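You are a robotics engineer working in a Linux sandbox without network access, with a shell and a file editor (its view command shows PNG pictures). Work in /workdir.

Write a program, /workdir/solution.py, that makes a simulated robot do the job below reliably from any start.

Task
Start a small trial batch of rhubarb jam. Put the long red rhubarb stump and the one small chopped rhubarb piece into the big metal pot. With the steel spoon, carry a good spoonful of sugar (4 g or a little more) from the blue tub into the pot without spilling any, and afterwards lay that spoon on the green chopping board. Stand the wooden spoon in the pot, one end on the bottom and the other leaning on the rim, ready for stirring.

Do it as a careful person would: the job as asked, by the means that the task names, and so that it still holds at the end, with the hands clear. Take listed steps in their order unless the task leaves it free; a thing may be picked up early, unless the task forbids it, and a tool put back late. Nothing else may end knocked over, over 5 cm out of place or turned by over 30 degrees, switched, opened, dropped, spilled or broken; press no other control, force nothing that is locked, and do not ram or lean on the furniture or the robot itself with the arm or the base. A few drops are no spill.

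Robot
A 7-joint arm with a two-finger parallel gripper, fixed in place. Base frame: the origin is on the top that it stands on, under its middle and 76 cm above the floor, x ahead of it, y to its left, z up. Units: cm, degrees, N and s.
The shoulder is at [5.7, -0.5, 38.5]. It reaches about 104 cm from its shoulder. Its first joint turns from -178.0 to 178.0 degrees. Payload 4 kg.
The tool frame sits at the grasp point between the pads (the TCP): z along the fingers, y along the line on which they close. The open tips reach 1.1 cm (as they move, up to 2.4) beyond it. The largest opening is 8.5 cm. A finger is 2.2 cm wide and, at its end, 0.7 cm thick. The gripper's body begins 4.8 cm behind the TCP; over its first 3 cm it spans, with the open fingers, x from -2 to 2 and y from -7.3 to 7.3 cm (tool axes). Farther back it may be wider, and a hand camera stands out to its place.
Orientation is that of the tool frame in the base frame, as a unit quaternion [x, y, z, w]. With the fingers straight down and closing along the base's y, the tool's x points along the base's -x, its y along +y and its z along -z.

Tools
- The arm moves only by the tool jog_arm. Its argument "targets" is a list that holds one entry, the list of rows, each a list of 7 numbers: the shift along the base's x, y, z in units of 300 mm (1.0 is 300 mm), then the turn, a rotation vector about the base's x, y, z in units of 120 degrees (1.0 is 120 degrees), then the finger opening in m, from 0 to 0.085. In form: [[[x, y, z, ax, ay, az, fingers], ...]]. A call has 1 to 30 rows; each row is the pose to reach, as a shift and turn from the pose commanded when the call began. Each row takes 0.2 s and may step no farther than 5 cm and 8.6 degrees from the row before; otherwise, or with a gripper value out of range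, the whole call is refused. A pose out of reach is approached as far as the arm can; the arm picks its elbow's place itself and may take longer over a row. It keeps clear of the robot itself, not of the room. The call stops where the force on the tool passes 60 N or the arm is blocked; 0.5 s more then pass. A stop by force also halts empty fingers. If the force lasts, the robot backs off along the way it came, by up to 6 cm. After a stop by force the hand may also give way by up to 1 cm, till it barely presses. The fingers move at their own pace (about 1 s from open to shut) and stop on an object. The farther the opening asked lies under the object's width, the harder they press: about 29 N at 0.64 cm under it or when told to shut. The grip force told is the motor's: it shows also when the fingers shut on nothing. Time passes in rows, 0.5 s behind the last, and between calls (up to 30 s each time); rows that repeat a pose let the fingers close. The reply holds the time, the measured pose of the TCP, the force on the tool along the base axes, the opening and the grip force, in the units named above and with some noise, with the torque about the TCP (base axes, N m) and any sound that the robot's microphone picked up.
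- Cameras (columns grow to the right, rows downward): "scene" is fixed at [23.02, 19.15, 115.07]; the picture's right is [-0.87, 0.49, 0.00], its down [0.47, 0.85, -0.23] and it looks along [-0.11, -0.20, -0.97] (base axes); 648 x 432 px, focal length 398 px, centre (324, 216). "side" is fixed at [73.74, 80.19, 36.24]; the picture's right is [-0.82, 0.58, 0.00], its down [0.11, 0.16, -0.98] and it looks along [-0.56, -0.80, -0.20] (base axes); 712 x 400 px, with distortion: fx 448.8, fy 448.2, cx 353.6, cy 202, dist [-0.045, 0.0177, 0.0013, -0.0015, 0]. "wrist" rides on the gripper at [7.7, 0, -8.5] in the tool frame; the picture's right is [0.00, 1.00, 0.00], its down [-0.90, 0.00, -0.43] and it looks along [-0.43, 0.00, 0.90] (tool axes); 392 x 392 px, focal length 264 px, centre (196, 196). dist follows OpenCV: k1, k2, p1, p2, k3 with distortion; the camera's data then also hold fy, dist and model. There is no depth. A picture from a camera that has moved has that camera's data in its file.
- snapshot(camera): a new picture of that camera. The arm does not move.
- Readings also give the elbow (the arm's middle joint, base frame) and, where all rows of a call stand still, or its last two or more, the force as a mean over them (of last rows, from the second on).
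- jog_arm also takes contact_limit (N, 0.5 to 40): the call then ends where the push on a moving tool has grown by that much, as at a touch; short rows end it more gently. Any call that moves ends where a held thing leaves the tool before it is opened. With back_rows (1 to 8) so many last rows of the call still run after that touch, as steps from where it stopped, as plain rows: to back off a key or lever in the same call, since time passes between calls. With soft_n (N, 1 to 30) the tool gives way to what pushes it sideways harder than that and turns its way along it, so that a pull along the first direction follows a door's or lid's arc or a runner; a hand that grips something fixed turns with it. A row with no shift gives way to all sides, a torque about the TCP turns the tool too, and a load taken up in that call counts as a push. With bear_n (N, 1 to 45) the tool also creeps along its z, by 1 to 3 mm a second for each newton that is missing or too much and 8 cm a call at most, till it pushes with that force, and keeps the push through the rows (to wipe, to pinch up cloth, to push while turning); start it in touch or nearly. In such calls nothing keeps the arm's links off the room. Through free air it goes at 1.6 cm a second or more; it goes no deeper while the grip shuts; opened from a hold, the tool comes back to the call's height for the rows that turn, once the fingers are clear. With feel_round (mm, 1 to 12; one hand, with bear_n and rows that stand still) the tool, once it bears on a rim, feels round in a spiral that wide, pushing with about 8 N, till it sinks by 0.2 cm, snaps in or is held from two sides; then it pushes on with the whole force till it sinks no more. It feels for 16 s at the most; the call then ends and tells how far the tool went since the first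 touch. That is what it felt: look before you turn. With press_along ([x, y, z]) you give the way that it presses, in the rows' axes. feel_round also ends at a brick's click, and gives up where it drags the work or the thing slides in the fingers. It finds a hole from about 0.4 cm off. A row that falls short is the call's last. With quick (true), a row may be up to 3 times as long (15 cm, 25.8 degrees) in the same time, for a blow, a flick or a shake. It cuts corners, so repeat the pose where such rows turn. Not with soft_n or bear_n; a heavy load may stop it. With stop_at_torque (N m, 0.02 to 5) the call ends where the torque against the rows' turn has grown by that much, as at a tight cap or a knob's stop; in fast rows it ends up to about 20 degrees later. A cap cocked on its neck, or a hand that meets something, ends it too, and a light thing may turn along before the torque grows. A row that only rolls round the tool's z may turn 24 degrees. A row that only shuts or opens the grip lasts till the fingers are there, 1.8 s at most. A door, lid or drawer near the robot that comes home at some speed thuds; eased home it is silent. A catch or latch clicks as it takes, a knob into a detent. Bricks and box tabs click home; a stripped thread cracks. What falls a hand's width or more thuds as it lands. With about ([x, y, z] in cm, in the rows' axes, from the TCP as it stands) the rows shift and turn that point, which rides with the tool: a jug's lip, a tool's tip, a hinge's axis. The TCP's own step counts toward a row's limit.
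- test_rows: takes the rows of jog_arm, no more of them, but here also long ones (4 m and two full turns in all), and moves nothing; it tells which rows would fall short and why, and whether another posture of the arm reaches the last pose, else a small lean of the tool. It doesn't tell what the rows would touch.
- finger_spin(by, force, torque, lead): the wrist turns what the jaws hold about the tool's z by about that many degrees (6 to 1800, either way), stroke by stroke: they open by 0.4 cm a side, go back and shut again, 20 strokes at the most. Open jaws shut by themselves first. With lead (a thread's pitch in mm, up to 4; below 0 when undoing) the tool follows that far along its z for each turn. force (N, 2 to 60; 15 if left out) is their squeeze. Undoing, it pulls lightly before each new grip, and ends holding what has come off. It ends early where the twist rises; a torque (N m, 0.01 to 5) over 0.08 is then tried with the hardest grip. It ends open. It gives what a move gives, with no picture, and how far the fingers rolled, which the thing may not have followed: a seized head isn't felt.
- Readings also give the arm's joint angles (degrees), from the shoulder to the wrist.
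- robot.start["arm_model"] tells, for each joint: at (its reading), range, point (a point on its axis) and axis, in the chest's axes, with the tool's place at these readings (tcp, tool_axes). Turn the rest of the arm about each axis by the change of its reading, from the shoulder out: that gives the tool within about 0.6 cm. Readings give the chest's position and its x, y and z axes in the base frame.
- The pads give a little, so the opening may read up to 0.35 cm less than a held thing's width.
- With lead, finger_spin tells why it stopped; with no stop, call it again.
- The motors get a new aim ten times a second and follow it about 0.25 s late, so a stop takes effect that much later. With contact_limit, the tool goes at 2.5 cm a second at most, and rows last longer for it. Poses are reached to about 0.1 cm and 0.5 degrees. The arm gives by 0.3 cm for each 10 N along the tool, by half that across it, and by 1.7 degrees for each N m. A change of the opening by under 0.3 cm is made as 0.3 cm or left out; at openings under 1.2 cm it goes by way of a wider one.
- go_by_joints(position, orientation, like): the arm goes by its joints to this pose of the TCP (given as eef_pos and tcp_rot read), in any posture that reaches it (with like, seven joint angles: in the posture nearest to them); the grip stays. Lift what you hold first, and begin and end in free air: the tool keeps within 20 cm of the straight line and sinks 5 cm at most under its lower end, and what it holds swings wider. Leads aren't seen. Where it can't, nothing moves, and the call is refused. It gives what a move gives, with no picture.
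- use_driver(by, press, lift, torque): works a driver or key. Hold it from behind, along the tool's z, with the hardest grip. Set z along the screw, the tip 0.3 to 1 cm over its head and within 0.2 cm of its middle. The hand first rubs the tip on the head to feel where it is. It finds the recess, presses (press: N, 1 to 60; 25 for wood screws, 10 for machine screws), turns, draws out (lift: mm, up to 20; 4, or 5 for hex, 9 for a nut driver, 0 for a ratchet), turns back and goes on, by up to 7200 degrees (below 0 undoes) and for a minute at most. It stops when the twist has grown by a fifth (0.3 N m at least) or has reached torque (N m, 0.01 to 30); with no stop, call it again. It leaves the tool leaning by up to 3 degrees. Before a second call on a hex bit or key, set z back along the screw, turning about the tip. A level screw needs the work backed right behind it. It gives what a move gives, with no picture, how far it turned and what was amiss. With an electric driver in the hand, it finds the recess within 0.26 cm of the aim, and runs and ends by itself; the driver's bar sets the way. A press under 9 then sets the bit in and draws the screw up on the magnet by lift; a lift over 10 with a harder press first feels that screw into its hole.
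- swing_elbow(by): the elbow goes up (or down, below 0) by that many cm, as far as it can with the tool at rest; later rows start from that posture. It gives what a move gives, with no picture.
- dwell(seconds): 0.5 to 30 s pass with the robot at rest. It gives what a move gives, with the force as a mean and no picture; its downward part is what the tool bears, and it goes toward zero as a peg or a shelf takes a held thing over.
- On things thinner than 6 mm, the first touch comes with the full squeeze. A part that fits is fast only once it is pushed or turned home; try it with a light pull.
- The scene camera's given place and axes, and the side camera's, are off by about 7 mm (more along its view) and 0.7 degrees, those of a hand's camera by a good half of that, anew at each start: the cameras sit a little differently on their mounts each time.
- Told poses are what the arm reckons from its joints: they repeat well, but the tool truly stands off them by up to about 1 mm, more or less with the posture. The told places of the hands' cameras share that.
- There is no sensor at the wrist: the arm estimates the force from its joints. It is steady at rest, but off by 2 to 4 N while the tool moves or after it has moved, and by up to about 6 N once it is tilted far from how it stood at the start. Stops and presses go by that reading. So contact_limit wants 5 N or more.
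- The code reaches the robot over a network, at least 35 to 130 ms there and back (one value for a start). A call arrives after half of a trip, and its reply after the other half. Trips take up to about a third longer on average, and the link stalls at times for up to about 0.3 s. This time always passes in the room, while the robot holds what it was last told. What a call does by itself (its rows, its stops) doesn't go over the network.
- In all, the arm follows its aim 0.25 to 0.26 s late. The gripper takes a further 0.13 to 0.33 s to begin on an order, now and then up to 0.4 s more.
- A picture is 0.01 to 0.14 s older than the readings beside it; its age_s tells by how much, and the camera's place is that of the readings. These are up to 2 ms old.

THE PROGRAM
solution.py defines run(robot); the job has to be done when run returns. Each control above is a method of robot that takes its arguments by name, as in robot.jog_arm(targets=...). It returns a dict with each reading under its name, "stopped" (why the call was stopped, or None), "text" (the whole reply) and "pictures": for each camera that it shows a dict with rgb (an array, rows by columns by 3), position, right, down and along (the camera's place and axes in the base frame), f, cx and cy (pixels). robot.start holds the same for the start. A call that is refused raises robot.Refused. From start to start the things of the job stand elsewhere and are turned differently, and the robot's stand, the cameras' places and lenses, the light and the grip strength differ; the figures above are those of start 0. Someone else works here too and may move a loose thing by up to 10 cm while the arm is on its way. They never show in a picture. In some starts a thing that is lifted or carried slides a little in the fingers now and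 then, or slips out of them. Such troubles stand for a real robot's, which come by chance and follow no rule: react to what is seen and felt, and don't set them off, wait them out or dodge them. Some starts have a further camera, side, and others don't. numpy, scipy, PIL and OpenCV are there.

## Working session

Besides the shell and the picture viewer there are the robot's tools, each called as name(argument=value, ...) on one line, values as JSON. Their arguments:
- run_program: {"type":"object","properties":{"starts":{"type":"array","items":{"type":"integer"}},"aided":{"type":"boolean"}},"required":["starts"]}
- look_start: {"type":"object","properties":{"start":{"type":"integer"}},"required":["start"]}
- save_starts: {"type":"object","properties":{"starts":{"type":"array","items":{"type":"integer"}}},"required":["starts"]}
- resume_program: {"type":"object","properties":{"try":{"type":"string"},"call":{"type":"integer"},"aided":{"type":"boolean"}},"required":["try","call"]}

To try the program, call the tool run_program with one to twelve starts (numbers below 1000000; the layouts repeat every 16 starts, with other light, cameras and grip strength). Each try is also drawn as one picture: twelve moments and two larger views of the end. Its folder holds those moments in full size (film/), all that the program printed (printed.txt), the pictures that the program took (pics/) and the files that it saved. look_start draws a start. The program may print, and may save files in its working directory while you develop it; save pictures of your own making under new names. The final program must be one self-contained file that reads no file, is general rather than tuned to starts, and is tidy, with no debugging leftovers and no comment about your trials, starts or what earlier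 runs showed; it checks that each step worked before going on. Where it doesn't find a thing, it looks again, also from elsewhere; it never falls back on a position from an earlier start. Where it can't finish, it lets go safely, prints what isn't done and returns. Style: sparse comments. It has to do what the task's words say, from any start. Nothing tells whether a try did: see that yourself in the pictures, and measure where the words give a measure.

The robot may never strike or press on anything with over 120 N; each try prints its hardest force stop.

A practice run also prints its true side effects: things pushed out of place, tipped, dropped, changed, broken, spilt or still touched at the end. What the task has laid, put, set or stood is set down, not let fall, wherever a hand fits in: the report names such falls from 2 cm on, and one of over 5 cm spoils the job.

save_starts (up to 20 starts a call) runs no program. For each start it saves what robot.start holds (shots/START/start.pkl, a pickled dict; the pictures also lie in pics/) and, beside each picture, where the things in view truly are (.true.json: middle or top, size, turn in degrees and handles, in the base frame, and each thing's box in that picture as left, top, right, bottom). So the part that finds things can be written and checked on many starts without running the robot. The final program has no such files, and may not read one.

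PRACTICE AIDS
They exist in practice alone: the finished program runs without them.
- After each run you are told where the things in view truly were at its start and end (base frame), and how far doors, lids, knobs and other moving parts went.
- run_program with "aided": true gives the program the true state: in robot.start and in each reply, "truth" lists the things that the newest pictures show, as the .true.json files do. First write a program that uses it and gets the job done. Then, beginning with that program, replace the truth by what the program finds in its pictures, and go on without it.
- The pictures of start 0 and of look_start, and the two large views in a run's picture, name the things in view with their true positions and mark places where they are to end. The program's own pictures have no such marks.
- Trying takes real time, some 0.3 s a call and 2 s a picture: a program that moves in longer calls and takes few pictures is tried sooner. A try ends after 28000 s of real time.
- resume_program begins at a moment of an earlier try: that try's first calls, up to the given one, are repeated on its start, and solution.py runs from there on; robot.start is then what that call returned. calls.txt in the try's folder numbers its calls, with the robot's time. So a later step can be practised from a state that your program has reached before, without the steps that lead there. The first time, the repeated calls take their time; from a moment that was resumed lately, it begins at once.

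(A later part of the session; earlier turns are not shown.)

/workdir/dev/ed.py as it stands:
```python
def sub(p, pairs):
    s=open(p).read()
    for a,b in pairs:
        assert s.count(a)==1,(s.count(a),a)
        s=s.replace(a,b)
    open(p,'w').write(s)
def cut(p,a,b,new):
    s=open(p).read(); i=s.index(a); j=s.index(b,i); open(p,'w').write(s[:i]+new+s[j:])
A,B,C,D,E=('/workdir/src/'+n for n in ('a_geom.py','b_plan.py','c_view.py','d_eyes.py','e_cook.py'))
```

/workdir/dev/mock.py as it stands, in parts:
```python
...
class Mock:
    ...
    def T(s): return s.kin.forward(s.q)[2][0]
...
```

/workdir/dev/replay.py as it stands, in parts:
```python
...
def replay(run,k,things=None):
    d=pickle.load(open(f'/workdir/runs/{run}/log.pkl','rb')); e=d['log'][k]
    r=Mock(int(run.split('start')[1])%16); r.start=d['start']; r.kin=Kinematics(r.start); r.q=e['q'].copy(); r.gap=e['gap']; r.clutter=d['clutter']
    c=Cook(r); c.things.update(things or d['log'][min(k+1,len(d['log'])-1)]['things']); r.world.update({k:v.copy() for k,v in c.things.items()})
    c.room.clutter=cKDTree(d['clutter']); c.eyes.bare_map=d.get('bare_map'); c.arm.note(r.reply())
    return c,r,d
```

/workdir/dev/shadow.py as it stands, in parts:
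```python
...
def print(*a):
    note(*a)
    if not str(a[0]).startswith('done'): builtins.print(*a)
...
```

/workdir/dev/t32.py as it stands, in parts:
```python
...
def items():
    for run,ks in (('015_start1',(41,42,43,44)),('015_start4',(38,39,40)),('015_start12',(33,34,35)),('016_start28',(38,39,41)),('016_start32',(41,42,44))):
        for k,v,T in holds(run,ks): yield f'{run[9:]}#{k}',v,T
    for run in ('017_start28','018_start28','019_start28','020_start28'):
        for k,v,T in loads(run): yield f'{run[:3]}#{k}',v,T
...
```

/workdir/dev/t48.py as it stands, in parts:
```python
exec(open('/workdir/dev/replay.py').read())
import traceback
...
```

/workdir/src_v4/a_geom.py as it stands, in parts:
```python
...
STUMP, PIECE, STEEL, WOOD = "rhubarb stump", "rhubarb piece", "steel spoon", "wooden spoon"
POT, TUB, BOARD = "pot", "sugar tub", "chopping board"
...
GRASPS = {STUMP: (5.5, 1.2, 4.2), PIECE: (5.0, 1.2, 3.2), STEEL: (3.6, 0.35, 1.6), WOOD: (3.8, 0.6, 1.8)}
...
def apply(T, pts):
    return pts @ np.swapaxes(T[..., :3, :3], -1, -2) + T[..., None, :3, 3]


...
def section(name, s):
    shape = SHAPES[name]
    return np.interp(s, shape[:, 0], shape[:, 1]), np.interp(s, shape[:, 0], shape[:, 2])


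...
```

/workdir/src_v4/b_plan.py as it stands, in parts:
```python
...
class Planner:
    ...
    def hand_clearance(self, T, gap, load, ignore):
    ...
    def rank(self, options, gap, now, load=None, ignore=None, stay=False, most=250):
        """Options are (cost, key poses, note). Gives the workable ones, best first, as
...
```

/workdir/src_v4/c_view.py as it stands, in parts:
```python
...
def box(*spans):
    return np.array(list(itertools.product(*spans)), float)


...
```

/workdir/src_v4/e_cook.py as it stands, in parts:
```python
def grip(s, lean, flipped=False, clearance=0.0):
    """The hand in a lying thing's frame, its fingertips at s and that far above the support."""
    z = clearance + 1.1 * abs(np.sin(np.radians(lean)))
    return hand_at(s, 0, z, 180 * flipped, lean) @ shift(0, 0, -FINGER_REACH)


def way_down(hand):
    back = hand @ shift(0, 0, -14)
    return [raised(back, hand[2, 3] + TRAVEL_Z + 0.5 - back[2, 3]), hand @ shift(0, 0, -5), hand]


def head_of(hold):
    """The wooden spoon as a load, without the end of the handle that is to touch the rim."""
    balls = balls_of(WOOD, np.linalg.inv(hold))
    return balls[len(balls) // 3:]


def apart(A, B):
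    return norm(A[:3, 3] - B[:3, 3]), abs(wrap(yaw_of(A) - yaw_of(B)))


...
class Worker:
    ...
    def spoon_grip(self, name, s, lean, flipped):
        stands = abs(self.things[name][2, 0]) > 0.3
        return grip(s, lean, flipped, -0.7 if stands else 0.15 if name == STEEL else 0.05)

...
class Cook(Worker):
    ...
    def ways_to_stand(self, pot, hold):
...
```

```bash
cd /workdir; for s in 65 68; do echo == $s; sed -n '/done: lay/,$p' runs/036_start$s/shadow.txt; done; for s in 71 73; do echo == $s; sed -n '/done: put the rhubarb piece/,/done: carry/p' runs/036_start$s/shadow.txt; done; cat dev/replay.py
```

```text
== 65
done: lay the steel spoon on the board
   48/166 wooden spoon    0.75 dx  0.14 dy -0.12 dz  0.00 yaw   -0.4 [0.31 0.1 ]
   49/168 wooden spoon    0.66 dx  0.13 dy -0.12 dz  0.00 yaw   -0.4 [0.02 0.  ]
setback: no clear way for the arm
   50/183 wooden spoon    0.69 dx  0.18 dy -0.09 dz  0.00 yaw   -0.2 [0.19 0.1 ]
   51/185 wooden spoon    0.58 dx -0.03 dy -0.09 dz  0.00 yaw   -0.4 [0.22 0.21]
   52/194 pot             0.55 dx  0.13 dy  0.24 dz  0.00 yaw   -1.0 [0.29 0.  ]
   53/202 pot             0.68 dx -0.11 dy -0.04 dz  0.00 yaw   -1.0 [0.37 0.  ]
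   53/202 wooden spoon    0.66 dx -0.77 dy  0.18 dz 10.25 yaw   -0.6 [0.16 0.28]
done: stand the wooden spoon in the pot
== 68
done: lay the steel spoon on the board
   44/137 wooden spoon    0.74 dx  0.16 dy  0.08 dz  0.00 yaw    0.0 [0.2  0.02]
   45/139 wooden spoon    0.63 dx  0.09 dy  0.04 dz  0.00 yaw    0.0 [0.08 0.  ]
setback: no clear way for the arm
   46/155 wooden spoon    0.79 dx -0.18 dy -0.01 dz  0.00 yaw    0.5 [0.36 0.27]
   47/157 wooden spoon    0.75 dx -0.02 dy -0.08 dz  0.00 yaw    0.2 [0.18 0.26]
   48/165 pot             0.59 dx -0.08 dy -0.18 dz  0.00 yaw    1.0 [0.18 0.  ]
   49/172 pot             0.70 dx -0.10 dy  0.04 dz  0.00 yaw    1.0 [0.22 0.  ]
   49/172 wooden spoon    0.65 dx -0.48 dy  0.13 dz 10.20 yaw    0.4 [0.11 0.52]
done: stand the wooden spoon in the pot
== 71
done: put the rhubarb piece into the pot
   31/92  sugar tub       0.87 dx -0.02 dy  0.11 [0.19 0.  ]
  level 9.976588754397305
   34/100 steel spoon     0.73 dx  0.03 dy -0.04 dz  0.00 yaw    0.3 [0.2  0.26]
   35/102 steel spoon     0.73 dx -0.08 dy -0.08 dz  0.00 yaw    0.3 [0.11 0.  ]
   36/118 steel spoon     0.77 dx -0.12 dy -0.03 dz  0.00 yaw   -0.3 [0.15 0.64]
   37/120 steel spoon     0.52 dx -0.28 dy -0.02 dz  0.60 yaw   -1.2 [7.19 7.14]
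setback: the steel spoon has been moved
   38/124 steel spoon     0.70 dx -0.07 dy -0.05 dz  0.60 yaw   -1.5 [0.21 0.36]
   39/126 steel spoon     0.68 dx  0.01 dy -0.02 dz  0.60 yaw   -1.5 [0.08 0.04]
   40/131 hold gap 0.88 change [-0.51  0.4  -0.46] 14.1 roll 16 true centre [(array([ 0.29, -0.17,  0.63]), 23)]
   41/144 steel spoon     0.64 dx -0.23 dy -0.05 dz  0.50 yaw    1.4 [ 0.61 21.41]
setback: no clear way for the arm
   42/147 steel spoon     0.72 dx -0.10 dy -0.06 dz  0.50 yaw    1.4 [0.13 0.  ]
   43/149 steel spoon     0.71 dx -0.06 dy -0.05 dz  0.50 yaw    1.1 [0.04 0.31]
   44/164 steel spoon     0.70 dx -0.24 dy -0.01 dz  0.50 yaw    1.2 [0.22 0.83]
   45/166 steel spoon     0.68 dx -0.19 dy  0.05 dz  0.50 yaw    1.7 [0.08 0.57]
setback: the steel spoon slipped out of the fingers
   46/174 steel spoon     0.78 dx -0.05 dy -0.08 dz  0.00 yaw    0.5 [4.73 8.1 ]
   47/177 steel spoon     0.82 dx -0.16 dy -0.03 dz  0.00 yaw    0.5 [0.12 0.  ]
   48/179 steel spoon     0.82 dx -0.06 dy -0.03 dz  0.00 yaw    0.8 [0.1  0.26]
   49/184 hold gap 0.92 change [-0.   -0.06  0.  ] -0.0 roll -2 true centre [(array([ 0.05, -0.03,  0.88]), 0)]
   50/191 sugar tub       0.60 dx -0.02 dy  0.05 [0.06 0.  ]
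   51/192 hold gap 0.83 change [-0.77  0.07 -0.43] 5.2 roll 2 true centre [(array([-0.03, -0.11,  0.88]), 8)]
   52/197 hold gap 0.77 change [-1.22 -0.   -0.35] 1.4 roll 0 true centre [(array([ 0.1 , -0.1 ,  0.94]), 3)]
   52/197 load 6.2
about 6.2 g of sugar on the spoon
   53/199 pot             0.56 dx -0.03 dy  0.02 dz  0.00 yaw   -1.0 [0.15 0.  ]
   54/204 hold gap 0.68 change [-0.46  0.01 -0.15] 0.3 roll 0 true centre [(array([ 0.09, -0.12,  0.88]), 1)]
   54/204 load 0.2
done: carry a spoonful of sugar into the pot
== 73
done: put the rhubarb piece into the pot
   31/92  sugar tub       0.88 dx  0.08 dy  0.01 [0.28 0.  ]
  level 10.099018871267354
   34/100 steel spoon     0.76 dx -0.20 dy -0.06 dz  0.00 yaw    1.0 [0.31 0.64]
   35/102 steel spoon     0.77 dx -0.09 dy -0.07 dz  0.00 yaw    0.6 [0.11 0.37]
setback: the fingers missed the steel spoon
   36/111 steel spoon     0.71 dx  0.04 dy -0.09 dz  0.60 yaw   -1.1 [8.62 6.25]
   37/115 steel spoon     0.71 dx -0.20 dy -0.04 dz  0.60 yaw   -1.2 [0.24 0.07]
   38/117 steel spoon     0.62 dx -0.18 dy -0.06 dz  0.60 yaw   -1.1 [0.03 0.1 ]
   39/133 steel spoon     0.72 dx -0.15 dy -0.03 dz  0.60 yaw   -0.7 [0.09 0.31]
   40/135 steel spoon     0.65 dx -0.09 dy -0.05 dz  0.60 yaw   -0.7 [0.06 0.03]
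   41/140 hold gap 0.92 change [-0.01  0.34  0.04] -0.4 roll 15 true centre [(array([ 0.14, -0.02,  0.91]), 17)]
   42/152 steel spoon     0.77 dx -0.20 dy  0.06 dz  0.00 yaw    0.2 [0.1  0.06]
   43/154 steel spoon     0.79 dx -0.15 dy  0.05 dz  0.00 yaw    0.2 [0.05 0.03]
   44/159 hold gap 0.92 change [-0.   -0.03  0.  ] -0.0 roll -1 true centre [(array([ 0.2 , -0.04,  0.92]), 0)]
   45/164 sugar tub       0.61 dx -0.06 dy -0.16 [0.22 0.  ]
   46/165 hold gap 0.92 change [-0.   -0.01  0.  ] -0.0 roll -1 true centre [(array([0.2 , 0.09, 0.82]), 2)]
   47/170 hold gap 0.92 change [-0. -0.  0.] 0.0 roll 0 true centre [(array([0.26, 0.11, 0.87]), 2)]
   47/170 load 8.8
about 8.8 g of sugar on the spoon
   48/172 pot             0.51 dx  0.10 dy -0.13 dz  0.00 yaw    1.0 [0.4 0. ]
   49/177 hold gap 0.92 change [-0.    0.06  0.  ] -0.0 roll 3 true centre [(array([0.28, 0.06, 0.83]), 3)]
   49/177 load 0.2
done: carry a spoonful of sugar into the pot
exec(open('/workdir/dev/mock.py').read().rsplit("if __name__",1)[0])
def replay(run,k,things=None):
    d=pickle.load(open(f'/workdir/runs/{run}/log.pkl','rb')); e=d['log'][k]
    r=Mock(int(run.split('start')[1])%16); r.start=d['start']; r.kin=Kinematics(r.start); r.q=e['q'].copy(); r.gap=e['gap']; r.clutter=d['clutter']
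    c=Cook(r); c.things.update(things or d['log'][min(k+1,len(d['log'])-1)]['things']); r.world.update({k:v.copy() for k,v in c.things.items()})
    c.room.clutter=cKDTree(d['clutter']); c.eyes.bare_map=d.get('bare_map'); c.arm.note(r.reply())
    return c,r,d
```

```bash
cd /workdir && ls -ld --time-style=full-iso runs/029* runs/03* | awk '{print $7,$9}'; cat > dev/t51.py <<'E'
exec(open('/workdir/dev/replay.py').read())
import time
for run,k in (('036_start65',47),('036_start68',43)):
    c,r,d=replay(run,k)
    print({n:T[:3,3].round(1) for n,T in c.things.items()})
    for whim in (0,1):
        c.planner.whim=whim
        for s, lean, flipped in itertools.product((-3, 1, -7), (0, 15, -15), (0, 1)):
            hold = c.spoon_grip(WOOD, s, lean, flipped)
            ranked = c.rank(list(c.ways_to_stand(c.things[POT], hold)), 3, head_of(hold), ignore=WOOD)
            tk=c.rank([(0,way_down(c.things[WOOD]@hold),None)],GRASPS[WOOD][0],ignore=WOOD)
            cl=c.planner.hand_clearance(np.array(way_down(c.things[WOOD]@hold)),GRASPS[WOOD][0],None,WOOD)[0]
            print(run,whim,s,lean,flipped,len(ranked),ranked and round(ranked[0][0],1),'take',len(tk),tk and round(tk[0][0],1),cl.round(1))
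E
python dev/t51.py
```

```text
13:49:05.448824691 runs/029_start64
13:52:59.940834582 runs/029_start65
13:49:03.004824588 runs/029_start66
14:03:13.380860456 runs/029_start67
13:50:46.864828969 runs/029_start68
13:49:55.532826804 runs/029_start69
14:20:13.816903496 runs/030_start69
14:31:25.252931816 runs/031_start64
14:47:21.880972165 runs/032_start65
15:01:52.573008889 runs/033_start66
15:27:24.877073519 runs/034_start67
15:38:10.861100766 runs/035_start68
16:04:30.993167413 runs/036_start65
15:58:16.453151616 runs/036_start68
16:01:32.781159896 runs/036_start70
16:04:44.601167987 runs/036_start71
15:58:49.129152994 runs/036_start72
16:01:28.641159722 runs/036_start73
{'pot': array([33. , -4.1,  0. ]), 'sugar tub': array([ 18.1, -20.1,   0. ]), 'chopping board': array([34.4, 37.9,  0. ]), 'wooden spoon': array([32.2, 18.2,  0. ]), 'rhubarb stump': array([32. , -5.6,  0.5]), 'rhubarb piece': array([36.2, -5.2,  0.5]), 'steel spoon': array([37.4, 37.9,  0.8])}
036_start65 0 -3 0 0 0 [] take 6 3.1 [6.7 2.3 3.5]
036_start65 0 -3 0 1 0 [] take 6 3.3 [6.7 2.3 2.1]
036_start65 0 -3 15 0 0 [] take 0 [] [ 5.6 -0.2  1.9]
036_start65 0 -3 15 1 0 [] take 8 1.2 [8.8 3.7 3.8]
036_start65 0 -3 -15 0 0 [] take 9 1.3 [8.8 3.7 3.8]
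036_start65 0 -3 -15 1 0 [] take 0 [] [ 5.6 -0.2  1.9]
036_start65 0 1 0 0 0 [] take 8 1.4 [8.7 3.7 3.7]
036_start65 0 1 0 1 0 [] take 7 2.0 [8.7 3.7 2.8]
036_start65 0 1 15 0 0 [] take 4 5.2 [6.9 2.5 3.6]
036_start65 0 1 15 1 0 [] take 8 1.0 [9.1 4.1 3.9]
036_start65 0 1 -15 0 0 [] take 9 1.1 [9.1 4.1 3.9]
036_start65 0 1 -15 1 0 [] take 4 5.8 [6.9 2.5 1.7]
036_start65 0 -7 0 0 0 [] take 0 [] [ 5.5 -0.3  1.6]
036_start65 0 -7 0 1 0 [] take 0 [] [ 5.5 -0.3  1.6]
036_start65 0 -7 15 0 0 [] take 0 [] [6.4 1.4 2.4]
036_start65 0 -7 15 1 0 [] take 7 3.3 [6.8 2.  2.7]
036_start65 0 -7 -15 0 0 [] take 8 3.4 [6.8 2.  2.9]
036_start65 0 -7 -15 1 0 [] take 0 [] [6.4 1.4 0.6]
036_start65 1 -3 0 0 0 [] take 6 2.6 [6.7 2.3 3.5]
036_start65 1 -3 0 1 10 4.5 take 6 3.0 [6.7 2.3 2.1]
036_start65 1 -3 15 0 13 4.4 take 0 [] [ 5.6 -0.2  1.9]
036_start65 1 -3 15 1 19 4.7 take 8 0.8 [8.8 3.7 3.8]
036_start65 1 -3 -15 0 0 [] take 9 1.9 [8.8 3.7 3.8]
036_start65 1 -3 -15 1 11 5.6 take 0 [] [ 5.6 -0.2  1.9]
036_start65 1 1 0 0 0 [] take 9 1.8 [8.7 3.7 3.7]
036_start65 1 1 0 1 0 [] take 8 1.0 [8.7 3.7 2.8]
036_start65 1 1 15 0 0 [] take 4 4.4 [6.9 2.5 3.6]
036_start65 1 1 15 1 0 [] take 8 1.9 [9.1 4.1 3.9]
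036_start65 1 1 -15 0 0 [] take 9 1.3 [9.1 4.1 3.9]
036_start65 1 1 -15 1 10 5.8 take 4 5.7 [6.9 2.5 1.7]
036_start65 1 -7 0 0 13 5.0 take 0 [] [ 5.5 -0.3  1.6]
036_start65 1 -7 0 1 10 4.4 take 0 [] [ 5.5 -0.3  1.6]
036_start65 1 -7 15 0 15 5.1 take 0 [] [6.4 1.4 2.4]
036_start65 1 -7 15 1 19 5.0 take 7 2.4 [6.8 2.  2.7]
036_start65 1 -7 -15 0 21 4.1 take 8 3.4 [6.8 2.  2.9]
036_start65 1 -7 -15 1 13 5.6 take 0 [] [6.4 1.4 0.6]
{'pot': array([48.9, 32.9,  0. ]), 'sugar tub': array([64.9, 18. ,  0. ]), 'chopping board': array([ 6.7, 34.7,  0. ]), 'wooden spoon': array([26.9, 32.4,  0. ]), 'rhubarb stump': array([47.5, 31.5,  0.5]), 'rhubarb piece': array([50.4, 30.1,  0.5]), 'steel spoon': array([ 6.8, 34.9,  0.8])}
036_start68 0 -3 0 0 0 [] take 4 2.2 [7.2 2.8 3.8]
036_start68 0 -3 0 1 0 [] take 3 3.4 [7.2 2.8 2. ]
036_start68 0 -3 15 0 0 [] take 0 [] [5.6 0.3 2.3]
036_start68 0 -3 15 1 0 [] take 5 2.8 [8.5 3.5 3.5]
036_start68 0 -3 -15 0 0 [] take 6 1.4 [8.5 3.5 3.5]
036_start68 0 -3 -15 1 0 [] take 0 [] [5.6 0.3 2.3]
036_start68 0 1 0 0 0 [] take 4 1.5 [8.5 3.5 3.5]
036_start68 0 1 0 1 0 [] take 3 2.1 [8.5 3.5 3.3]
036_start68 0 1 15 0 0 [] take 4 2.1 [7.4 3.1 3.6]
036_start68 0 1 15 1 0 [] take 6 2.5 [9.  3.9 3.7]
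036_start68 0 1 -15 0 0 [] take 7 1.1 [9.  3.9 3.7]
036_start68 0 1 -15 1 0 [] take 3 3.9 [7.4 3.1 1.4]
036_start68 0 -7 0 0 0 [] take 0 [] [5.5 0.1 1.8]
036_start68 0 -7 0 1 0 [] take 0 [] [5.5 0.1 1.8]
036_start68 0 -7 15 0 0 [] take 0 [] [6.1 0.8 2. ]
036_start68 0 -7 15 1 0 [] take 4 3.8 [7.3 2.6 2.7]
036_start68 0 -7 -15 0 0 [] take 5 2.4 [7.3 2.6 3.4]
036_start68 0 -7 -15 1 0 [] take 0 [] [6.1 0.8 2. ]
036_start68 1 -3 0 0 0 [] take 4 1.7 [7.2 2.8 3.8]
036_start68 1 -3 0 1 15 3.2 take 3 3.2 [7.2 2.8 2. ]
036_start68 1 -3 15 0 21 2.5 take 0 [] [5.6 0.3 2.3]
036_start68 1 -3 15 1 13 4.6 take 5 2.3 [8.5 3.5 3.5]
036_start68 1 -3 -15 0 0 [] take 6 2.0 [8.5 3.5 3.5]
036_start68 1 -3 -15 1 21 4.0 take 0 [] [5.6 0.3 2.3]
036_start68 1 1 0 0 0 [] take 4 1.9 [8.5 3.5 3.5]
036_start68 1 1 0 1 0 [] take 3 1.1 [8.5 3.5 3.3]
036_start68 1 1 15 0 0 [] take 4 1.3 [7.4 3.1 3.6]
036_start68 1 1 15 1 0 [] take 6 3.4 [9.  3.9 3.7]
036_start68 1 1 -15 0 0 [] take 7 1.3 [9.  3.9 3.7]
036_start68 1 1 -15 1 19 3.0 take 3 3.8 [7.4 3.1 1.4]
036_start68 1 -7 0 0 16 3.4 take 0 [] [5.5 0.1 1.8]
036_start68 1 -7 0 1 16 4.0 take 0 [] [5.5 0.1 1.8]
036_start68 1 -7 15 0 22 2.8 take 8 5.0 [6.1 0.8 2. ]
036_start68 1 -7 15 1 14 3.5 take 4 2.9 [7.3 2.6 2.7]
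036_start68 1 -7 -15 0 14 3.3 take 5 2.4 [7.3 2.6 3.4]
036_start68 1 -7 -15 1 22 4.0 take 7 6.6 [6.1 0.8 2. ]
```

```bash
cd /workdir && cat > dev/t52.py <<'E'
exec(open('/workdir/dev/replay.py').read())
for run,k in (('036_start65',47),('036_start72',-6)):
    c,r,d=replay(run,k)
    print({n:T[:3,3].round(1) for n,T in c.things.items()})
    hold = c.spoon_grip(WOOD, -3, 15, 1) if WOOD in c.things else grip(-3,15,1,.05)
    for (cost,keys,_),(b,out) in zip(c.ways_to_stand(c.things[POT], hold),itertools.product(range(0, 360, 15), (6.5, 5))):
        keys=np.array(keys)
        a=c.planner.hand_clearance(keys,3,None,WOOD)[0]; l=c.planner.hand_clearance(keys,3,head_of(hold),WOOD)[0]
        c.planner.whim=2
        rk=c.rank([(0,keys,None)],3,head_of(hold),ignore=WOOD)
        print(b,out,a.round(1),l.round(1),len(rk))
E
python dev/t52.py
```

```text
{'pot': array([33. , -4.1,  0. ]), 'sugar tub': array([ 18.1, -20.1,   0. ]), 'chopping board': array([34.4, 37.9,  0. ]), 'wooden spoon': array([32.2, 18.2,  0. ]), 'rhubarb stump': array([32. , -5.6,  0.5]), 'rhubarb piece': array([36.2, -5.2,  0.5]), 'steel spoon': array([37.4, 37.9,  0.8])}
0 6.5 [14.2 16.   1.5  1.4  2. ] [14.2  9.4  1.5  0.5 -0. ] 0
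0 5 [14.2 15.1  2.   1.4  2.1] [14.2 10.2  2.  -0.2 -0.7] 0
15 6.5 [14.7 15.7  1.5  1.4  2. ] [14.7  9.4  1.5  1.1  0.4] 0
15 5 [14.7 15.   2.   1.4  2.1] [14.7 10.2  2.   0.4 -0. ] 0
30 6.5 [15.5 15.8  1.5  1.4  2. ] [15.5  9.4  1.5  1.4  0.7] 6
30 5 [15.5 15.2  2.   1.4  2.1] [15.5 10.2  2.   0.7  0. ] 0
45 6.5 [15.8 16.3  1.5  1.4  2. ] [15.8  9.4  1.5  1.3  0.5] 5
45 5 [15.8 15.8  2.   1.4  2.1] [15.8 10.2  2.   0.6 -0.2] 0
60 6.5 [14.8 15.7  1.5  1.4  2. ] [14.8  9.4  1.5  1.2  0.4] 2
60 5 [14.8 15.4  2.   1.4  2.1] [14.8 10.2  2.   0.5 -0.3] 0
75 6.5 [13.9 14.4  1.5  1.4  2. ] [13.9  9.4  1.5  1.1  0.4] 1
75 5 [13.9 14.2  2.   1.4  2.1] [13.9 10.2  2.   0.5 -0.3] 0
90 6.5 [13.4 13.3  1.5  1.4  2. ] [13.4  9.4  1.5  1.2  0.5] 1
90 5 [13.4 13.3  2.   1.4  2.1] [13.4 10.2  2.   0.5 -0.2] 0
105 6.5 [13.3 12.5  1.5  1.4  2. ] [13.3  9.4  1.5  1.4  0.6] 1
105 5 [13.3 12.7  2.   1.4  2.1] [13.3 10.2  2.   0.7 -0.1] 0
120 6.5 [13.6 10.2  1.5  1.4  2. ] [13.1  9.4  1.5  1.4  0.9] 0
120 5 [13.6 10.1  2.   1.4  2.1] [13.1 10.1  2.   0.8  0.1] 0
135 6.5 [13.3  5.3  1.5  1.4  2. ] [9.4 5.3 1.5 1.4 1.1] 0
135 5 [13.3  4.9  2.   1.4  2.1] [9.4 4.9 2.  1.  0.3] 0
150 6.5 [12.3  0.8 -3.3 -3.3 -2.6] [ 5.8  0.8 -3.3 -3.3 -2.6] 0
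150 5 [12.3 -0.1 -3.3 -3.2 -2.5] [ 5.8 -0.1 -3.3 -3.2 -2.5] 0
165 6.5 [11.8 -0.5 -9.7 -7.8 -6.9] [ 3.4 -0.5 -9.7 -7.8 -6.9] 0
165 5 [11.8 -1.2 -8.7 -7.6 -6.8] [ 3.4 -1.2 -8.7 -7.6 -6.8] 0
180 6.5 [11.8 -0.5 -9.2 -7.8 -6.5] [ 3.6 -0.5 -9.2 -7.8 -6.5] 0
180 5 [11.8 -1.2 -8.7 -6.9 -6.4] [ 3.6 -1.2 -8.7 -6.9 -6.4] 0
195 6.5 [12.4  1.2 -2.3 -2.4 -1.8] [ 6.3  1.2 -2.3 -2.4 -1.8] 0
195 5 [12.4  0.4 -2.3 -2.4 -1.8] [ 6.3  0.4 -2.3 -2.4 -1.8] 0
210 6.5 [13.5  6.   1.5  1.4  2. ] [ 9.9  6.   1.5  0.2 -0.2] 0
210 5 [13.5  5.7  2.   1.4  2.1] [ 9.9  5.7  2.  -0.3 -0.7] 0
225 6.5 [13.5 10.8  1.5  1.4  2. ] [13.5  9.4  1.5 -0.8 -1.3] 0
225 5 [13.5 10.7  2.   1.4  2.1] [13.5 10.2  1.6 -0.9 -1.4] 0
240 6.5 [13.3 12.5  1.5  1.4  2. ] [13.3  9.4  1.5 -1.3 -1.9] 0
240 5 [13.3 12.8  2.   1.4  2.1] [13.3 10.2  1.3 -1.8 -1.6] 0
255 6.5 [13.5 13.4  1.5  1.4  2. ] [13.5  9.4  1.5 -0.8 -1.2] 0
255 5 [13.5 13.4  2.   1.4  2.1] [13.5 10.2  1.6 -0.7 -1.2] 0
270 6.5 [14.  14.6  1.5  1.4  2. ] [14.   9.4  1.5  0.3 -0. ] 0
270 5 [14.  14.4  2.   1.4  2.1] [14.  10.2  2.  -0.1 -0.5] 0
285 6.5 [14.9 15.8  1.5  1.4  2. ] [14.9  9.4  1.5  1.2  0.6] 6
285 5 [14.9 15.4  2.   1.4  2.1] [14.9 10.2  2.   0.6  0.1] 0
300 6.5 [16.  16.2  1.5  1.4  2. ] [16.   9.4  1.5  1.3  0.7] 6
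300 5 [16.  15.8  2.   1.4  2.1] [16.  10.2  2.   0.6  0.3] 6
315 6.5 [15.3 15.8  1.5  1.4  2. ] [15.3  9.4  1.5  0.5  0.1] 0
315 5 [15.3 15.2  2.   1.4  2.1] [15.3 10.2  2.  -0.1 -0.5] 0
330 6.5 [14.6 15.7  1.5  1.4  2. ] [14.6  9.4  1.5 -0.  -0.5] 0
330 5 [14.6 15.   2.   1.4  2.1] [14.6 10.2  2.  -0.6 -1.1] 0
345 6.5 [14.2 16.   1.5  1.4  2. ] [14.2  9.4  1.5 -0.  -0.5] 0
345 5 [14.2 15.2  2.   1.4  2.1] [14.2 10.2  2.  -0.6 -1.1] 0
{'pot': array([33., -9.,  0.]), 'sugar tub': array([ 18., -25.,   0.]), 'chopping board': array([34.3, 32.6,  0. ]), 'wooden spoon': array([32. , 12.9,  0. ]), 'rhubarb stump': array([ 31.5, -10.8,   0.5]), 'rhubarb piece': array([31.4, -6. ,  0.5]), 'steel spoon': array([37.4, 32.7,  0.8])}
0 6.5 [15.5 16.9  1.5  1.4  2. ] [15.5  9.4  1.5  1.4  0.7] 0
0 5 [15.5 16.1  2.   1.4  2.1] [15.5 10.2  2.   0.7 -0.1] 0
15 6.5 [16.2 16.9  1.5  1.4  2. ] [16.2  9.4  1.5  1.4  0.7] 5
15 5 [16.2 16.2  2.   1.4  2.1] [16.2 10.2  2.   0.7 -0.1] 0
30 6.5 [17.2 17.2  1.5  1.4  2. ] [17.2  9.4  1.5  1.4  0.7] 6
30 5 [17.2 16.7  2.   1.4  2.1] [17.2 10.2  2.   0.7 -0.1] 0
45 6.5 [16.2 17.   1.5  1.4  2. ] [16.2  9.4  1.5  1.4  0.8] 4
45 5 [16.2 16.6  2.   1.4  2.1] [16.2 10.2  2.   0.7 -0. ] 0
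60 6.5 [15.3 16.   1.5  1.4  2. ] [15.3  9.4  1.5  1.4  0.9] 0
60 5 [15.3 15.7  2.   1.4  2.1] [15.3 10.2  2.   0.8  0.1] 0
75 6.5 [14.6 14.7  1.5  1.4  2. ] [14.6  9.4  1.5  1.4  0.8] 0
75 5 [14.6 14.7  2.   1.4  2.1] [14.6 10.2  2.   0.8  0.2] 0
90 6.5 [14.4 13.8  1.5  1.4  2. ] [14.4  9.4  1.5  0.7  0.2] 1
90 5 [14.4 14.   2.   1.4  2.1] [14.4 10.2  2.   0.1 -0.3] 0
105 6.5 [14.5 12.5  1.5  1.4  2. ] [14.5  9.4  1.5  0.1 -0.4] 0
105 5 [14.5 12.5  2.   1.4  2.1] [14.5 10.2  2.  -0.5 -1. ] 0
120 6.5 [14.8  7.7  1.5  1.4  2. ] [11.6  7.7  1.5 -0.1 -0.6] 0
120 5 [14.8  7.3  2.   1.4  2.1] [11.6  7.3  2.  -0.6 -1.2] 0
135 6.5 [13.7  2.3 -0.5 -0.6 -0. ] [ 8.   2.3 -0.5 -0.6 -0.1] 0
135 5 [13.7  1.6 -0.6 -0.5  0. ] [ 8.   1.6 -0.6 -0.5 -0.8] 0
150 6.5 [13.  -0.3 -7.4 -6.7 -4.8] [ 5.1 -0.3 -7.4 -6.7 -4.8] 0
150 5 [13.  -0.9 -7.3 -6.6 -4.7] [ 5.1 -0.9 -7.3 -6.6 -4.7] 0
165 6.5 [12.8 -0.5 -9.7 -7.8 -6.3] [ 4.4 -0.5 -9.7 -7.8 -6.3] 0
165 5 [12.8 -1.2 -8.7 -7.4 -6.1] [ 4.4 -1.2 -8.7 -7.4 -6.1] 0
180 6.5 [13.2  0.4 -4.3 -4.  -2.8] [ 6.2  0.4 -4.3 -4.  -2.8] 0
180 5 [13.2 -0.5 -4.3 -3.9 -2.7] [ 6.2 -0.5 -4.3 -3.9 -2.7] 0
195 6.5 [14.1  4.6  1.5  1.4  2. ] [9.7 4.6 1.5 0.3 0.1] 0
195 5 [14.1  4.1  2.   1.4  2.1] [ 9.7  4.1  2.  -0.  -0.3] 0
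210 6.5 [14.8 10.1  1.5  1.4  2. ] [13.3  9.4  1.5 -0.8 -1.1] 0
210 5 [14.8  9.9  2.   1.4  2.1] [13.3  9.9  1.6 -0.7 -1.1] 0
225 6.5 [14.4 13.5  1.5  1.4  2. ] [14.4  9.4  1.5 -1.3 -1.8] 0
225 5 [14.4 13.7  2.   1.4  2.1] [14.4 10.2  1.3 -1.6 -1.6] 0
240 6.5 [14.5 14.2  1.5  1.4  2. ] [14.5  9.4  1.5 -0.8 -1.2] 0
240 5 [14.5 14.2  2.   1.4  2.1] [14.5 10.2  1.6 -0.9 -1.3] 0
255 6.5 [14.9 15.3  1.5  1.4  2. ] [14.9  9.4  1.5  0.3 -0. ] 0
255 5 [14.9 15.1  2.   1.4  2.1] [14.9 10.2  2.  -0.3 -0.4] 0
270 6.5 [15.7 16.6  1.5  1.4  2. ] [15.7  9.4  1.5  1.1  0.4] 6
270 5 [15.7 16.3  2.   1.4  2.1] [15.7 10.2  2.   0.5 -0. ] 0
285 6.5 [16.7 17.3  1.5  1.4  2. ] [16.7  9.4  1.5  1.4  0.9] 6
285 5 [16.7 16.8  2.   1.4  2.1] [16.7 10.2  2.   0.8  0.1] 0
300 6.5 [16.7 17.   1.5  1.4  2. ] [16.7  9.4  1.5  1.4  1.1] 5
300 5 [16.7 16.4  2.   1.4  2.1] [16.7 10.2  2.   0.9  0.2] 0
315 6.5 [15.8 16.8  1.5  1.4  2. ] [15.8  9.4  1.5  1.4  1.2] 0
315 5 [15.8 16.1  2.   1.4  2.1] [15.8 10.2  2.   1.   0.3] 0
330 6.5 [15.3 17.   1.5  1.4  2. ] [15.3  9.4  1.5  1.4  1. ] 0
330 5 [15.3 16.2  2.   1.4  2.1] [15.3 10.2  2.   0.9  0.1] 0
345 6.5 [15.2 17.2  1.5  1.4  2. ] [15.2  9.4  1.5  1.4  0.8] 0
345 5 [15.2 16.4  2.   1.4  2.1] [15.2 10.2  2.   0.8  0. ] 0
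```

```bash
cd /workdir && python - <<'E'
exec(open('dev/ed.py').read())
cut(E,'def head_of(hold):','def apart(','''def head_of(hold):
    """The wooden spoon as a flat load, without the end of the handle that is to touch the rim."""
    s, side = box(np.linspace(-5, 14, 14), (-1, 0, 1)).T
    width, height = section(WOOD, s)
    radius = width.clip(0, 1)
    return np.column_stack([apply(np.linalg.inv(hold), np.column_stack([s, side * (width - radius), height])), radius])


''')
E
python dev/t51.py | awk '$2==0' | cut -c1-70 | head -40; for s in 58 62 52; do echo == $s; grep -v "^ *[0-9]*/[0-9]* *\(pot\|sugar\|chop\)" runs/028_start$s/shadow.txt | cut -c1-130 | sed -n '/done: look/,$p' | head -60; done
```

```text
036_start65 0 -3 0 0 7 7.1 take 6 3.1 [6.7 2.3 3.5]
036_start65 0 -3 0 1 18 4.6 take 6 3.3 [6.7 2.3 2.1]
036_start65 0 -3 15 0 40 4.1 take 0 [] [ 5.6 -0.2  1.9]
036_start65 0 -3 15 1 37 4.6 take 8 1.2 [8.8 3.7 3.8]
036_start65 0 -3 -15 0 0 [] take 9 1.3 [8.8 3.7 3.8]
036_start65 0 -3 -15 1 29 4.6 take 0 [] [ 5.6 -0.2  1.9]
036_start65 0 1 0 0 0 [] take 8 1.4 [8.7 3.7 3.7]
036_start65 0 1 0 1 0 [] take 7 2.0 [8.7 3.7 2.8]
036_start65 0 1 15 0 0 [] take 4 5.2 [6.9 2.5 3.6]
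036_start65 0 1 15 1 0 [] take 8 1.0 [9.1 4.1 3.9]
036_start65 0 1 -15 0 0 [] take 9 1.1 [9.1 4.1 3.9]
036_start65 0 1 -15 1 28 4.6 take 4 5.8 [6.9 2.5 1.7]
036_start65 0 -7 0 0 23 4.4 take 0 [] [ 5.5 -0.3  1.6]
036_start65 0 -7 0 1 14 4.6 take 0 [] [ 5.5 -0.3  1.6]
036_start65 0 -7 15 0 34 4.5 take 0 [] [6.4 1.4 2.4]
036_start65 0 -7 15 1 37 4.2 take 7 3.3 [6.8 2.  2.7]
036_start65 0 -7 -15 0 43 4.4 take 8 3.4 [6.8 2.  2.9]
036_start65 0 -7 -15 1 29 4.9 take 0 [] [6.4 1.4 0.6]
036_start68 0 -3 0 0 18 5.9 take 4 2.2 [7.2 2.8 3.8]
036_start68 0 -3 0 1 44 3.2 take 3 3.4 [7.2 2.8 2. ]
036_start68 0 -3 15 0 58 2.6 take 0 [] [5.6 0.3 2.3]
036_start68 0 -3 15 1 36 4.4 take 5 2.8 [8.5 3.5 3.5]
036_start68 0 -3 -15 0 0 [] take 6 1.4 [8.5 3.5 3.5]
036_start68 0 -3 -15 1 58 3.0 take 0 [] [5.6 0.3 2.3]
036_start68 0 1 0 0 0 [] take 4 1.5 [8.5 3.5 3.5]
036_start68 0 1 0 1 0 [] take 3 2.1 [8.5 3.5 3.3]
036_start68 0 1 15 0 0 [] take 4 2.1 [7.4 3.1 3.6]
036_start68 0 1 15 1 0 [] take 6 2.5 [9.  3.9 3.7]
036_start68 0 1 -15 0 0 [] take 7 1.1 [9.  3.9 3.7]
036_start68 0 1 -15 1 53 3.1 take 3 3.9 [7.4 3.1 1.4]
036_start68 0 -7 0 0 27 3.1 take 0 [] [5.5 0.1 1.8]
036_start68 0 -7 0 1 27 3.6 take 0 [] [5.5 0.1 1.8]
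036_start68 0 -7 15 0 35 3.0 take 0 [] [6.1 0.8 2. ]
036_start68 0 -7 15 1 40 3.6 take 4 3.8 [7.3 2.6 2.7]
036_start68 0 -7 -15 0 40 3.7 take 5 2.4 [7.3 2.6 3.4]
036_start68 0 -7 -15 1 35 3.4 take 0 [] [6.1 0.8 2. ]
== 58
done: look over the table
   21/51  rhubarb stump   0.66 dx -0.45 dy -0.35 dz  0.00 yaw   -0.8 [11.46 11.84]
   22/53  rhubarb piece   0.71 dx -0.49 dy -0.28 dz  0.00 yaw   -1.6 [  4.91 147.94]
   23/55  rhubarb stump   0.73 dx -0.44 dy -0.15 dz  0.00 yaw   -1.2 [0.21 0.37]
   24/57  rhubarb stump   0.70 dx -0.33 dy -0.11 dz  0.00 yaw   -1.7 [0.11 0.55]
DROP rhubarb stump in travel at [35.4  7.4 24.5]
setback: the rhubarb stump slipped out of the fingers
   25/67  rhubarb stump   0.61 dx -0.68 dy -1.21 dz  1.10 yaw  178.2 [ 24.93 175.71]
DRAG rhubarb stump [-5.17 -0.3   0.5 ]
   26/70  rhubarb stump   0.62 dx -0.40 dy -0.75 dz  1.10 yaw  179.4 [0.54 1.17]
  dragged to [-1.93  0.82  0.5 ]
   27/79  rhubarb stump   0.44 NOT FOUND dx -0.20 dy -0.54 dz  1.30 yaw -174.7 
   28/81  rhubarb stump   0.69 dx  0.03 dy -0.68 dz  1.30 yaw  179.3 [ 3.81 10.89]
setback: no clear way for the arm
DRAG rhubarb stump [-4.8  -1.68  0.5 ]
   29/83  rhubarb stump   0.60 dx -0.14 dy -1.01 dz  1.30 yaw  179.6 [0.38 0.31]
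  dragged to [-0.19 -1.3   0.5 ]
   30/94  rhubarb stump   0.67 dx -0.60 dy -0.91 dz  1.20 yaw  179.9 [5.02 0.63]
setback: no clear way for the arm
DRAG rhubarb stump [-5.21 -1.13  0.5 ]
   31/96  rhubarb stump   0.47 dx -0.52 dy -0.84 dz  1.20 yaw  175.2 [0.11 4.74]
  dragged to [-2.28 -0.19  0.5 ]
   32/106 rhubarb stump   0.46 NOT FOUND dx -0.17 dy -0.88 dz  1.30 yaw  178.3 
   33/108 rhubarb stump   0.55 dx  0.10 dy -0.70 dz  1.30 yaw  179.7 [2.96 5.48]
setback: no clear way for the arm
  offset [-0.16 -0.16 -0.26] cast [ 0.03 -0.11  0.  ]
   34/110 wooden spoon    0.58 dx  0.44 dy  0.54 dz  0.00 yaw    0.1 
   34/110 steel spoon     0.52 dx  0.68 dy  0.11 dz  0.00 yaw    2.1 
DRAG rhubarb stump [-4.8  -1.75  0.5 ]
   55/158 rhubarb stump   0.52 dx -0.37 dy -1.07 dz  1.30 yaw  179.6 [0.58 0.06]
  dragged to [-2.35 -1.33  0.5 ]
   56/168 rhubarb stump   0.63 dx -0.34 dy -0.73 dz  1.20 yaw  177.7 [2.6  2.86]
the rhubarb stump fell into the pot and can't be reached to be set down properly
done: put the rhubarb stump into the pot
   57/171 rhubarb piece   0.76 dx  0.14 dy -0.02 dz  0.00 yaw    0.0 [0.68 1.61]
   58/173 rhubarb piece   0.76 dx -0.00 dy -0.07 dz  0.00 yaw    0.0 [0.15 0.  ]
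DROP rhubarb piece in jog at [34.4 -2.8 16. ]
setback: the rhubarb piece slipped out of the fingers
   60/186 rhubarb piece   0.61 dx  0.31 dy  0.13 dz  0.00 yaw   -0.6 [13.1   2.73]
   61/188 rhubarb piece   0.75 dx -0.08 dy  0.20 dz  0.00 yaw   -0.6 [0.39 0.  ]
   62/190 rhubarb piece   0.89 dx -0.06 dy  0.17 dz  0.00 yaw   -0.6 [0.04 0.  ]
   64/204 rhubarb piece   0.78 dx -0.22 dy  0.53 dz  0.00 yaw   -0.1 [0.38 0.  ]
done: put the rhubarb piece into the pot
  level 10.231223141056148
   68/215 steel spoon     0.63 dx  0.21 dy  0.12 dz  0.00 yaw    0.6 [0.46 1.5 ]
   69/217 steel spoon     0.68 dx  0.10 dy  0.08 dz  0.00 yaw    0.4 [0.12 0.23]
DROP steel spoon in jog at [ 7.8 36.6  6.6]
setback: the steel spoon slipped out of the fingers
   70/230 steel spoon     0.71 dx  0.38 dy  0.36 dz  0.60 yaw   -0.8 [3.93 5.13]
   71/232 steel spoon     0.70 dx  0.27 dy  0.05 dz  0.60 yaw   -0.8 [0.33 0.  ]
   72/234 steel spoon     0.71 dx  0.07 dy  0.04 dz  0.60 yaw   -0.6 [0.21 0.23]
DROP steel spoon in jog at [12.  35.  10.6]
setback: the steel spoon slipped out of the fingers
   73/242 steel spoon     0.70 dx  0.34 dy  0.36 dz  0.60 yaw   -0.8 [8.06 2.11]
   74/244 steel spoon     0.72 dx  0.38 dy  0.06 dz  0.60 yaw   -0.9 [0.3  0.08]
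   75/246 steel spoon     0.70 dx  0.27 dy -0.03 dz  0.60 yaw   -0.8 [0.14 0.03]
   76/251 hold gap 0.88 change [-0.01  0.33  0.04] -0.3 roll 14 true centre [(array([-0.34, -0.07,  0.89]), 17)]
   77/263 steel spoon     0.72 dx  0.27 dy  0.17 dz  0.60 yaw   -1.2 [0.14 1.2 ]
   78/265 steel spoon     0.69 dx  0.02 dy  0.10 dz  0.60 yaw   -1.2 [0.26 0.05]
   79/270 hold gap 0.92 change [-0.01  0.32  0.04] -0.3 roll 14 true centre [(array([-0.09, -0.12,  0.92]), 17)]
== 62
done: look over the table
   21/51  rhubarb stump   0.68 dx -0.09 dy  0.22 dz  0.00 yaw   -0.7 [10.95 12.02]
   22/53  rhubarb piece   0.70 dx -0.02 dy  0.13 dz  0.00 yaw    0.9 [  4.17 145.33]
   23/55  rhubarb stump   0.74 dx -0.08 dy  0.26 dz  0.00 yaw   -1.4 [0.04 0.65]
   24/57  rhubarb stump   0.71 dx -0.22 dy  0.19 dz  0.00 yaw   -1.0 [0.16 0.41]
DROP rhubarb stump in travel at [35.4  2.4 24.3]
setback: the rhubarb stump slipped out of the fingers
   25/67  rhubarb stump   0.52 dx -0.29 dy -1.09 dz  1.30 yaw  176.5 [24.83  2.93]
DRAG rhubarb stump [-6.47  0.52  0.5 ]
   26/70  rhubarb stump   0.56 dx -0.38 dy -0.90 dz  1.30 yaw  177.2 [0.21 0.72]
  dragged to [-3.94  1.72  0.5 ]
   27/79  rhubarb stump   0.46 NOT FOUND dx -0.49 dy -1.08 dz  1.10 yaw  173.2 
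   28/82  rhubarb stump   0.67 dx -0.47 dy -0.94 dz  1.10 yaw  175.8 [2.89 2.43]
setback: no clear way for the arm
DRAG rhubarb stump [-6.49  0.37  0.5 ]
   29/85  rhubarb stump   0.47 dx -0.49 dy -1.03 dz  1.10 yaw  174.0 [0.09 1.76]
  dragged to [-1.83  2.43  0.5 ]
   30/94  rhubarb stump   0.50 NOT FOUND dx -0.57 dy -1.00 dz  1.10 yaw  174.3 
   31/96  rhubarb stump   0.69 dx -0.51 dy -0.86 dz  1.10 yaw  175.8 [5.3  1.76]
setback: no clear way for the arm
DRAG rhubarb stump [-6.69  0.3   0.5 ]
   32/99  rhubarb stump   0.53 dx -0.60 dy -1.05 dz  1.10 yaw  172.9 [0.21 2.92]
  dragged to [-1.69 -1.18  0.5 ]
   33/109 rhubarb stump   0.54 dx -0.32 dy -1.03 dz  1.30 yaw  175.2 [5.79 6.71]
setback: no clear way for the arm
  offset [ 0.17  0.05 -0.34] cast [ 0.1 -0.1  0. ]
   34/112 wooden spoon    0.72 dx  0.34 dy -0.18 dz  0.00 yaw   -0.1 
   34/112 steel spoon     0.72 dx -0.40 dy  0.04 dz  0.00 yaw   -1.0 
DRAG rhubarb stump [-7.38 -0.09  0.5 ]
   55/156 rhubarb stump   0.71 dx -0.48 dy -0.99 dz  1.30 yaw  175.8 [0.19 0.61]
  dragged to [-2.45  0.3   0.5 ]
   56/165 rhubarb stump   0.58 dx -0.36 dy -0.89 dz  1.20 yaw  176.1 [ 6.75 15.65]
the rhubarb stump fell into the pot and can't be reached to be set down properly
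done: put the rhubarb stump into the pot
   57/168 rhubarb piece   0.78 dx  0.11 dy -0.11 dz  0.00 yaw    0.3 [0.27 0.61]
   58/170 rhubarb piece   0.76 dx  0.17 dy  0.02 dz  0.00 yaw    0.3 [0.14 0.  ]
DROP rhubarb piece in travel at [32.2 16.7 17.9]
setback: the rhubarb piece slipped out of the fingers
   59/180 rhubarb piece   0.57 dx -0.30 dy  0.02 dz  0.00 yaw    8.7 [20.21 52.19]
   60/183 rhubarb piece   0.46 dx -0.18 dy -0.27 dz  0.00 yaw   -1.7 [ 0.31 10.44]
   61/185 rhubarb piece   0.50 dx -0.28 dy -0.18 dz  0.00 yaw    4.3 [0.13 6.05]
   63/199 rhubarb piece   0.85 dx  0.16 dy -0.22 dz  0.00 yaw   -0.6 [0.3  0.27]
done: put the rhubarb piece into the pot
  level 10.058261919407506
   67/210 steel spoon     0.76 dx -0.27 dy  0.11 dz  0.00 yaw   -0.6 [0.15 0.38]
   68/212 steel spoon     0.71 dx -0.21 dy  0.09 dz  0.00 yaw    0.0 [5.5  2.61]
setback: the steel spoon has been moved
   69/216 steel spoon     0.79 dx -0.19 dy  0.15 dz  0.00 yaw   -0.1 [0.06 0.14]
   70/218 steel spoon     0.74 dx -0.25 dy  0.09 dz  0.00 yaw   -0.1 [0.08 0.03]
DROP steel spoon in travel at [ 7.8 43.4 10.8]
setback: the steel spoon slipped out of the fingers
   71/228 steel spoon     0.62 dx -0.14 dy -0.14 dz  0.60 yaw   -2.0 [12.02 14.23]
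   72/230 steel spoon     0.72 dx -0.00 dy -0.10 dz  0.60 yaw   -1.6 [0.14 0.41]
   73/232 steel spoon     0.72 dx -0.02 dy -0.08 dz  0.60 yaw   -1.1 [0.02 0.51]
DROP steel spoon in travel at [ 6.6 42.6 11.6]
setback: the steel spoon slipped out of the fingers
   74/242 steel spoon     0.67 dx -0.20 dy -0.09 dz  0.50 yaw    1.9 [12.1   7.39]
   75/245 steel spoon     0.64 dx -0.20 dy -0.09 dz  0.50 yaw    1.8 [0.   0.13]
   76/247 steel spoon     0.67 dx -0.23 dy  0.00 dz  0.50 yaw    2.5 [0.1  0.74]
setback: the steel spoon slipped out of the fingers
== 52
done: look over the table
   21/52  rhubarb stump   0.67 dx -0.11 dy  0.22 dz  0.00 yaw   -0.4 [11.03 12.49]
   22/54  rhubarb piece   0.72 dx -0.02 dy  0.18 dz  0.00 yaw   -0.5 [ 3.85 33.39]
   23/56  rhubarb stump   0.75 dx -0.13 dy  0.16 dz  0.00 yaw   -1.3 [0.06 0.92]
   24/58  rhubarb stump   0.72 dx -0.28 dy  0.10 dz  0.00 yaw   -1.3 [0.17 0.  ]
DROP rhubarb stump in travel at [36.8 34.5 25. ]
setback: the rhubarb stump slipped out of the fingers
   25/67  rhubarb stump   0.72 dx -0.29 dy -0.92 dz  1.30 yaw  179.7 [26.75  0.94]
DRAG rhubarb stump [-4.87  0.04  0.5 ]
   26/69  rhubarb stump   0.70 dx -0.24 dy -0.87 dz  1.30 yaw  178.2 [0.06 1.53]
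  dragged to [-2.19 -1.2   0.5 ]
   27/79  rhubarb stump   0.61 dx -0.50 dy -0.94 dz  1.30 yaw  175.1 [5.48 4.09]
setback: no clear way for the arm
DRAG rhubarb stump [-7.54 -0.01  0.5 ]
   28/81  rhubarb stump   0.71 dx -0.57 dy -0.84 dz  1.30 yaw  175.4 [0.12 0.37]
  dragged to [-2.67 -0.36  0.5 ]
   29/90  rhubarb stump   0.59 dx -0.50 dy -0.72 dz  1.20 yaw  175.2 [5.7  3.27]
setback: no clear way for the arm
DRAG rhubarb stump [-8.35  0.03  0.5 ]
   30/92  rhubarb stump   0.74 dx -0.61 dy -0.61 dz  1.20 yaw -178.7 [0.15 6.09]
  dragged to [-3.73 -1.56  0.5 ]
   31/101 rhubarb stump   0.61 dx -0.46 dy -0.92 dz  1.10 yaw  172.1 [5.24 1.12]
setback: no clear way for the arm
  offset [ 0.05 -0.07  0.38] cast [ 0.05 -0.06  0.  ]
   32/104 wooden spoon    0.72 dx  0.10 dy -0.20 dz  0.00 yaw   -0.3 
   32/104 steel spoon     0.75 dx -0.05 dy  0.13 dz  0.00 yaw    0.2 
DRAG rhubarb stump [-8.69  0.42  0.5 ]
   53/152 rhubarb stump   0.61 dx -0.56 dy -0.90 dz  1.10 yaw  172.4 [0.11 0.29]
  dragged to [-5.22 -3.27  0.5 ]
   54/161 rhubarb stump   0.65 dx -0.67 dy -0.77 dz  1.20 yaw  179.9 [ 5.04 11.48]
the rhubarb stump fell into the pot and can't be reached to be set down properly
done: put the rhubarb stump into the pot
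   55/164 rhubarb piece   0.75 dx -0.03 dy -0.19 dz  0.00 yaw   -0.5 [0.36 0.  ]
   56/166 rhubarb piece   0.76 dx  0.03 dy -0.11 dz  0.00 yaw   -0.8 [0.1  0.33]
DROP rhubarb piece in travel at [19.7 32.6 14.8]
setback: the rhubarb piece slipped out of the fingers
   57/176 rhubarb piece   0.54 dx -0.11 dy -0.14 dz  0.20 yaw   -2.9 [16.59  7.79]
   58/178 rhubarb piece   0.46 dx -0.14 dy -0.10 dz  0.20 yaw    1.8 [0.04 4.65]
   59/180 rhubarb piece   0.40 dx  0.11 dy -0.10 dz  0.20 yaw    5.2 [0.25 3.37]
   61/194 rhubarb piece   0.66 dx -0.02 dy -0.14 dz  0.20 yaw    0.1 [0.25 0.  ]
done: put the rhubarb piece into the pot
  level 10.025190443195317
   65/205 steel spoon     0.82 dx -0.02 dy -0.17 dz  0.00 yaw   -0.1 [0.3  0.26]
   66/207 steel spoon     0.87 dx  0.07 dy -0.11 dz  0.00 yaw    0.3 [0.1  0.38]
   67/212 hold gap 0.92 change [-0.   -0.03  0.  ] -0.0 roll -1 true centre [(array([-0.11,  0.09,  0.84]), 1)]
DROP steel spoon in travel at [43.6 13.6 21.7]
setback: the steel spoon slipped out of the fingers
   68/217 steel spoon     0.81 dx  0.09 dy -0.12 dz  0.10 yaw    0.3 [21.45 31.64]
setback: no clear way for the arm
setback: no clear way for the arm
   69/220 steel spoon     0.83 dx -0.10 dy  0.14 dz  0.10 yaw    0.5 [0.32 0.23]
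   70/222 steel spoon     0.85 dx -0.10 dy  0.14 dz  0.10 yaw    0.6 [0.   0.03]
DROP steel spoon in jog at [48.1 10.1  9.4]
setback: the steel spoon slipped out of the fingers
   71/230 steel spoon     0.67 dx -0.26 dy  0.10 dz  0.00 yaw    0.9 [8.54 8.75]
setback: no clear way for the arm
  offset [ 0.05 -0.07  0.38] cast [ 0.06 -0.06  0.  ]
   72/232 wooden spoon    0.70 dx  0.04 dy -0.22 dz  0.00 yaw   -0.3 
   72/232 steel spoon     0.75 dx -0.16 dy  0.17 dz  0.00 yaw    0.9 
   93/281 steel spoon     0.83 dx -0.07 dy  0.14 dz  0.00 yaw    0.7 [0.1  0.23]
```

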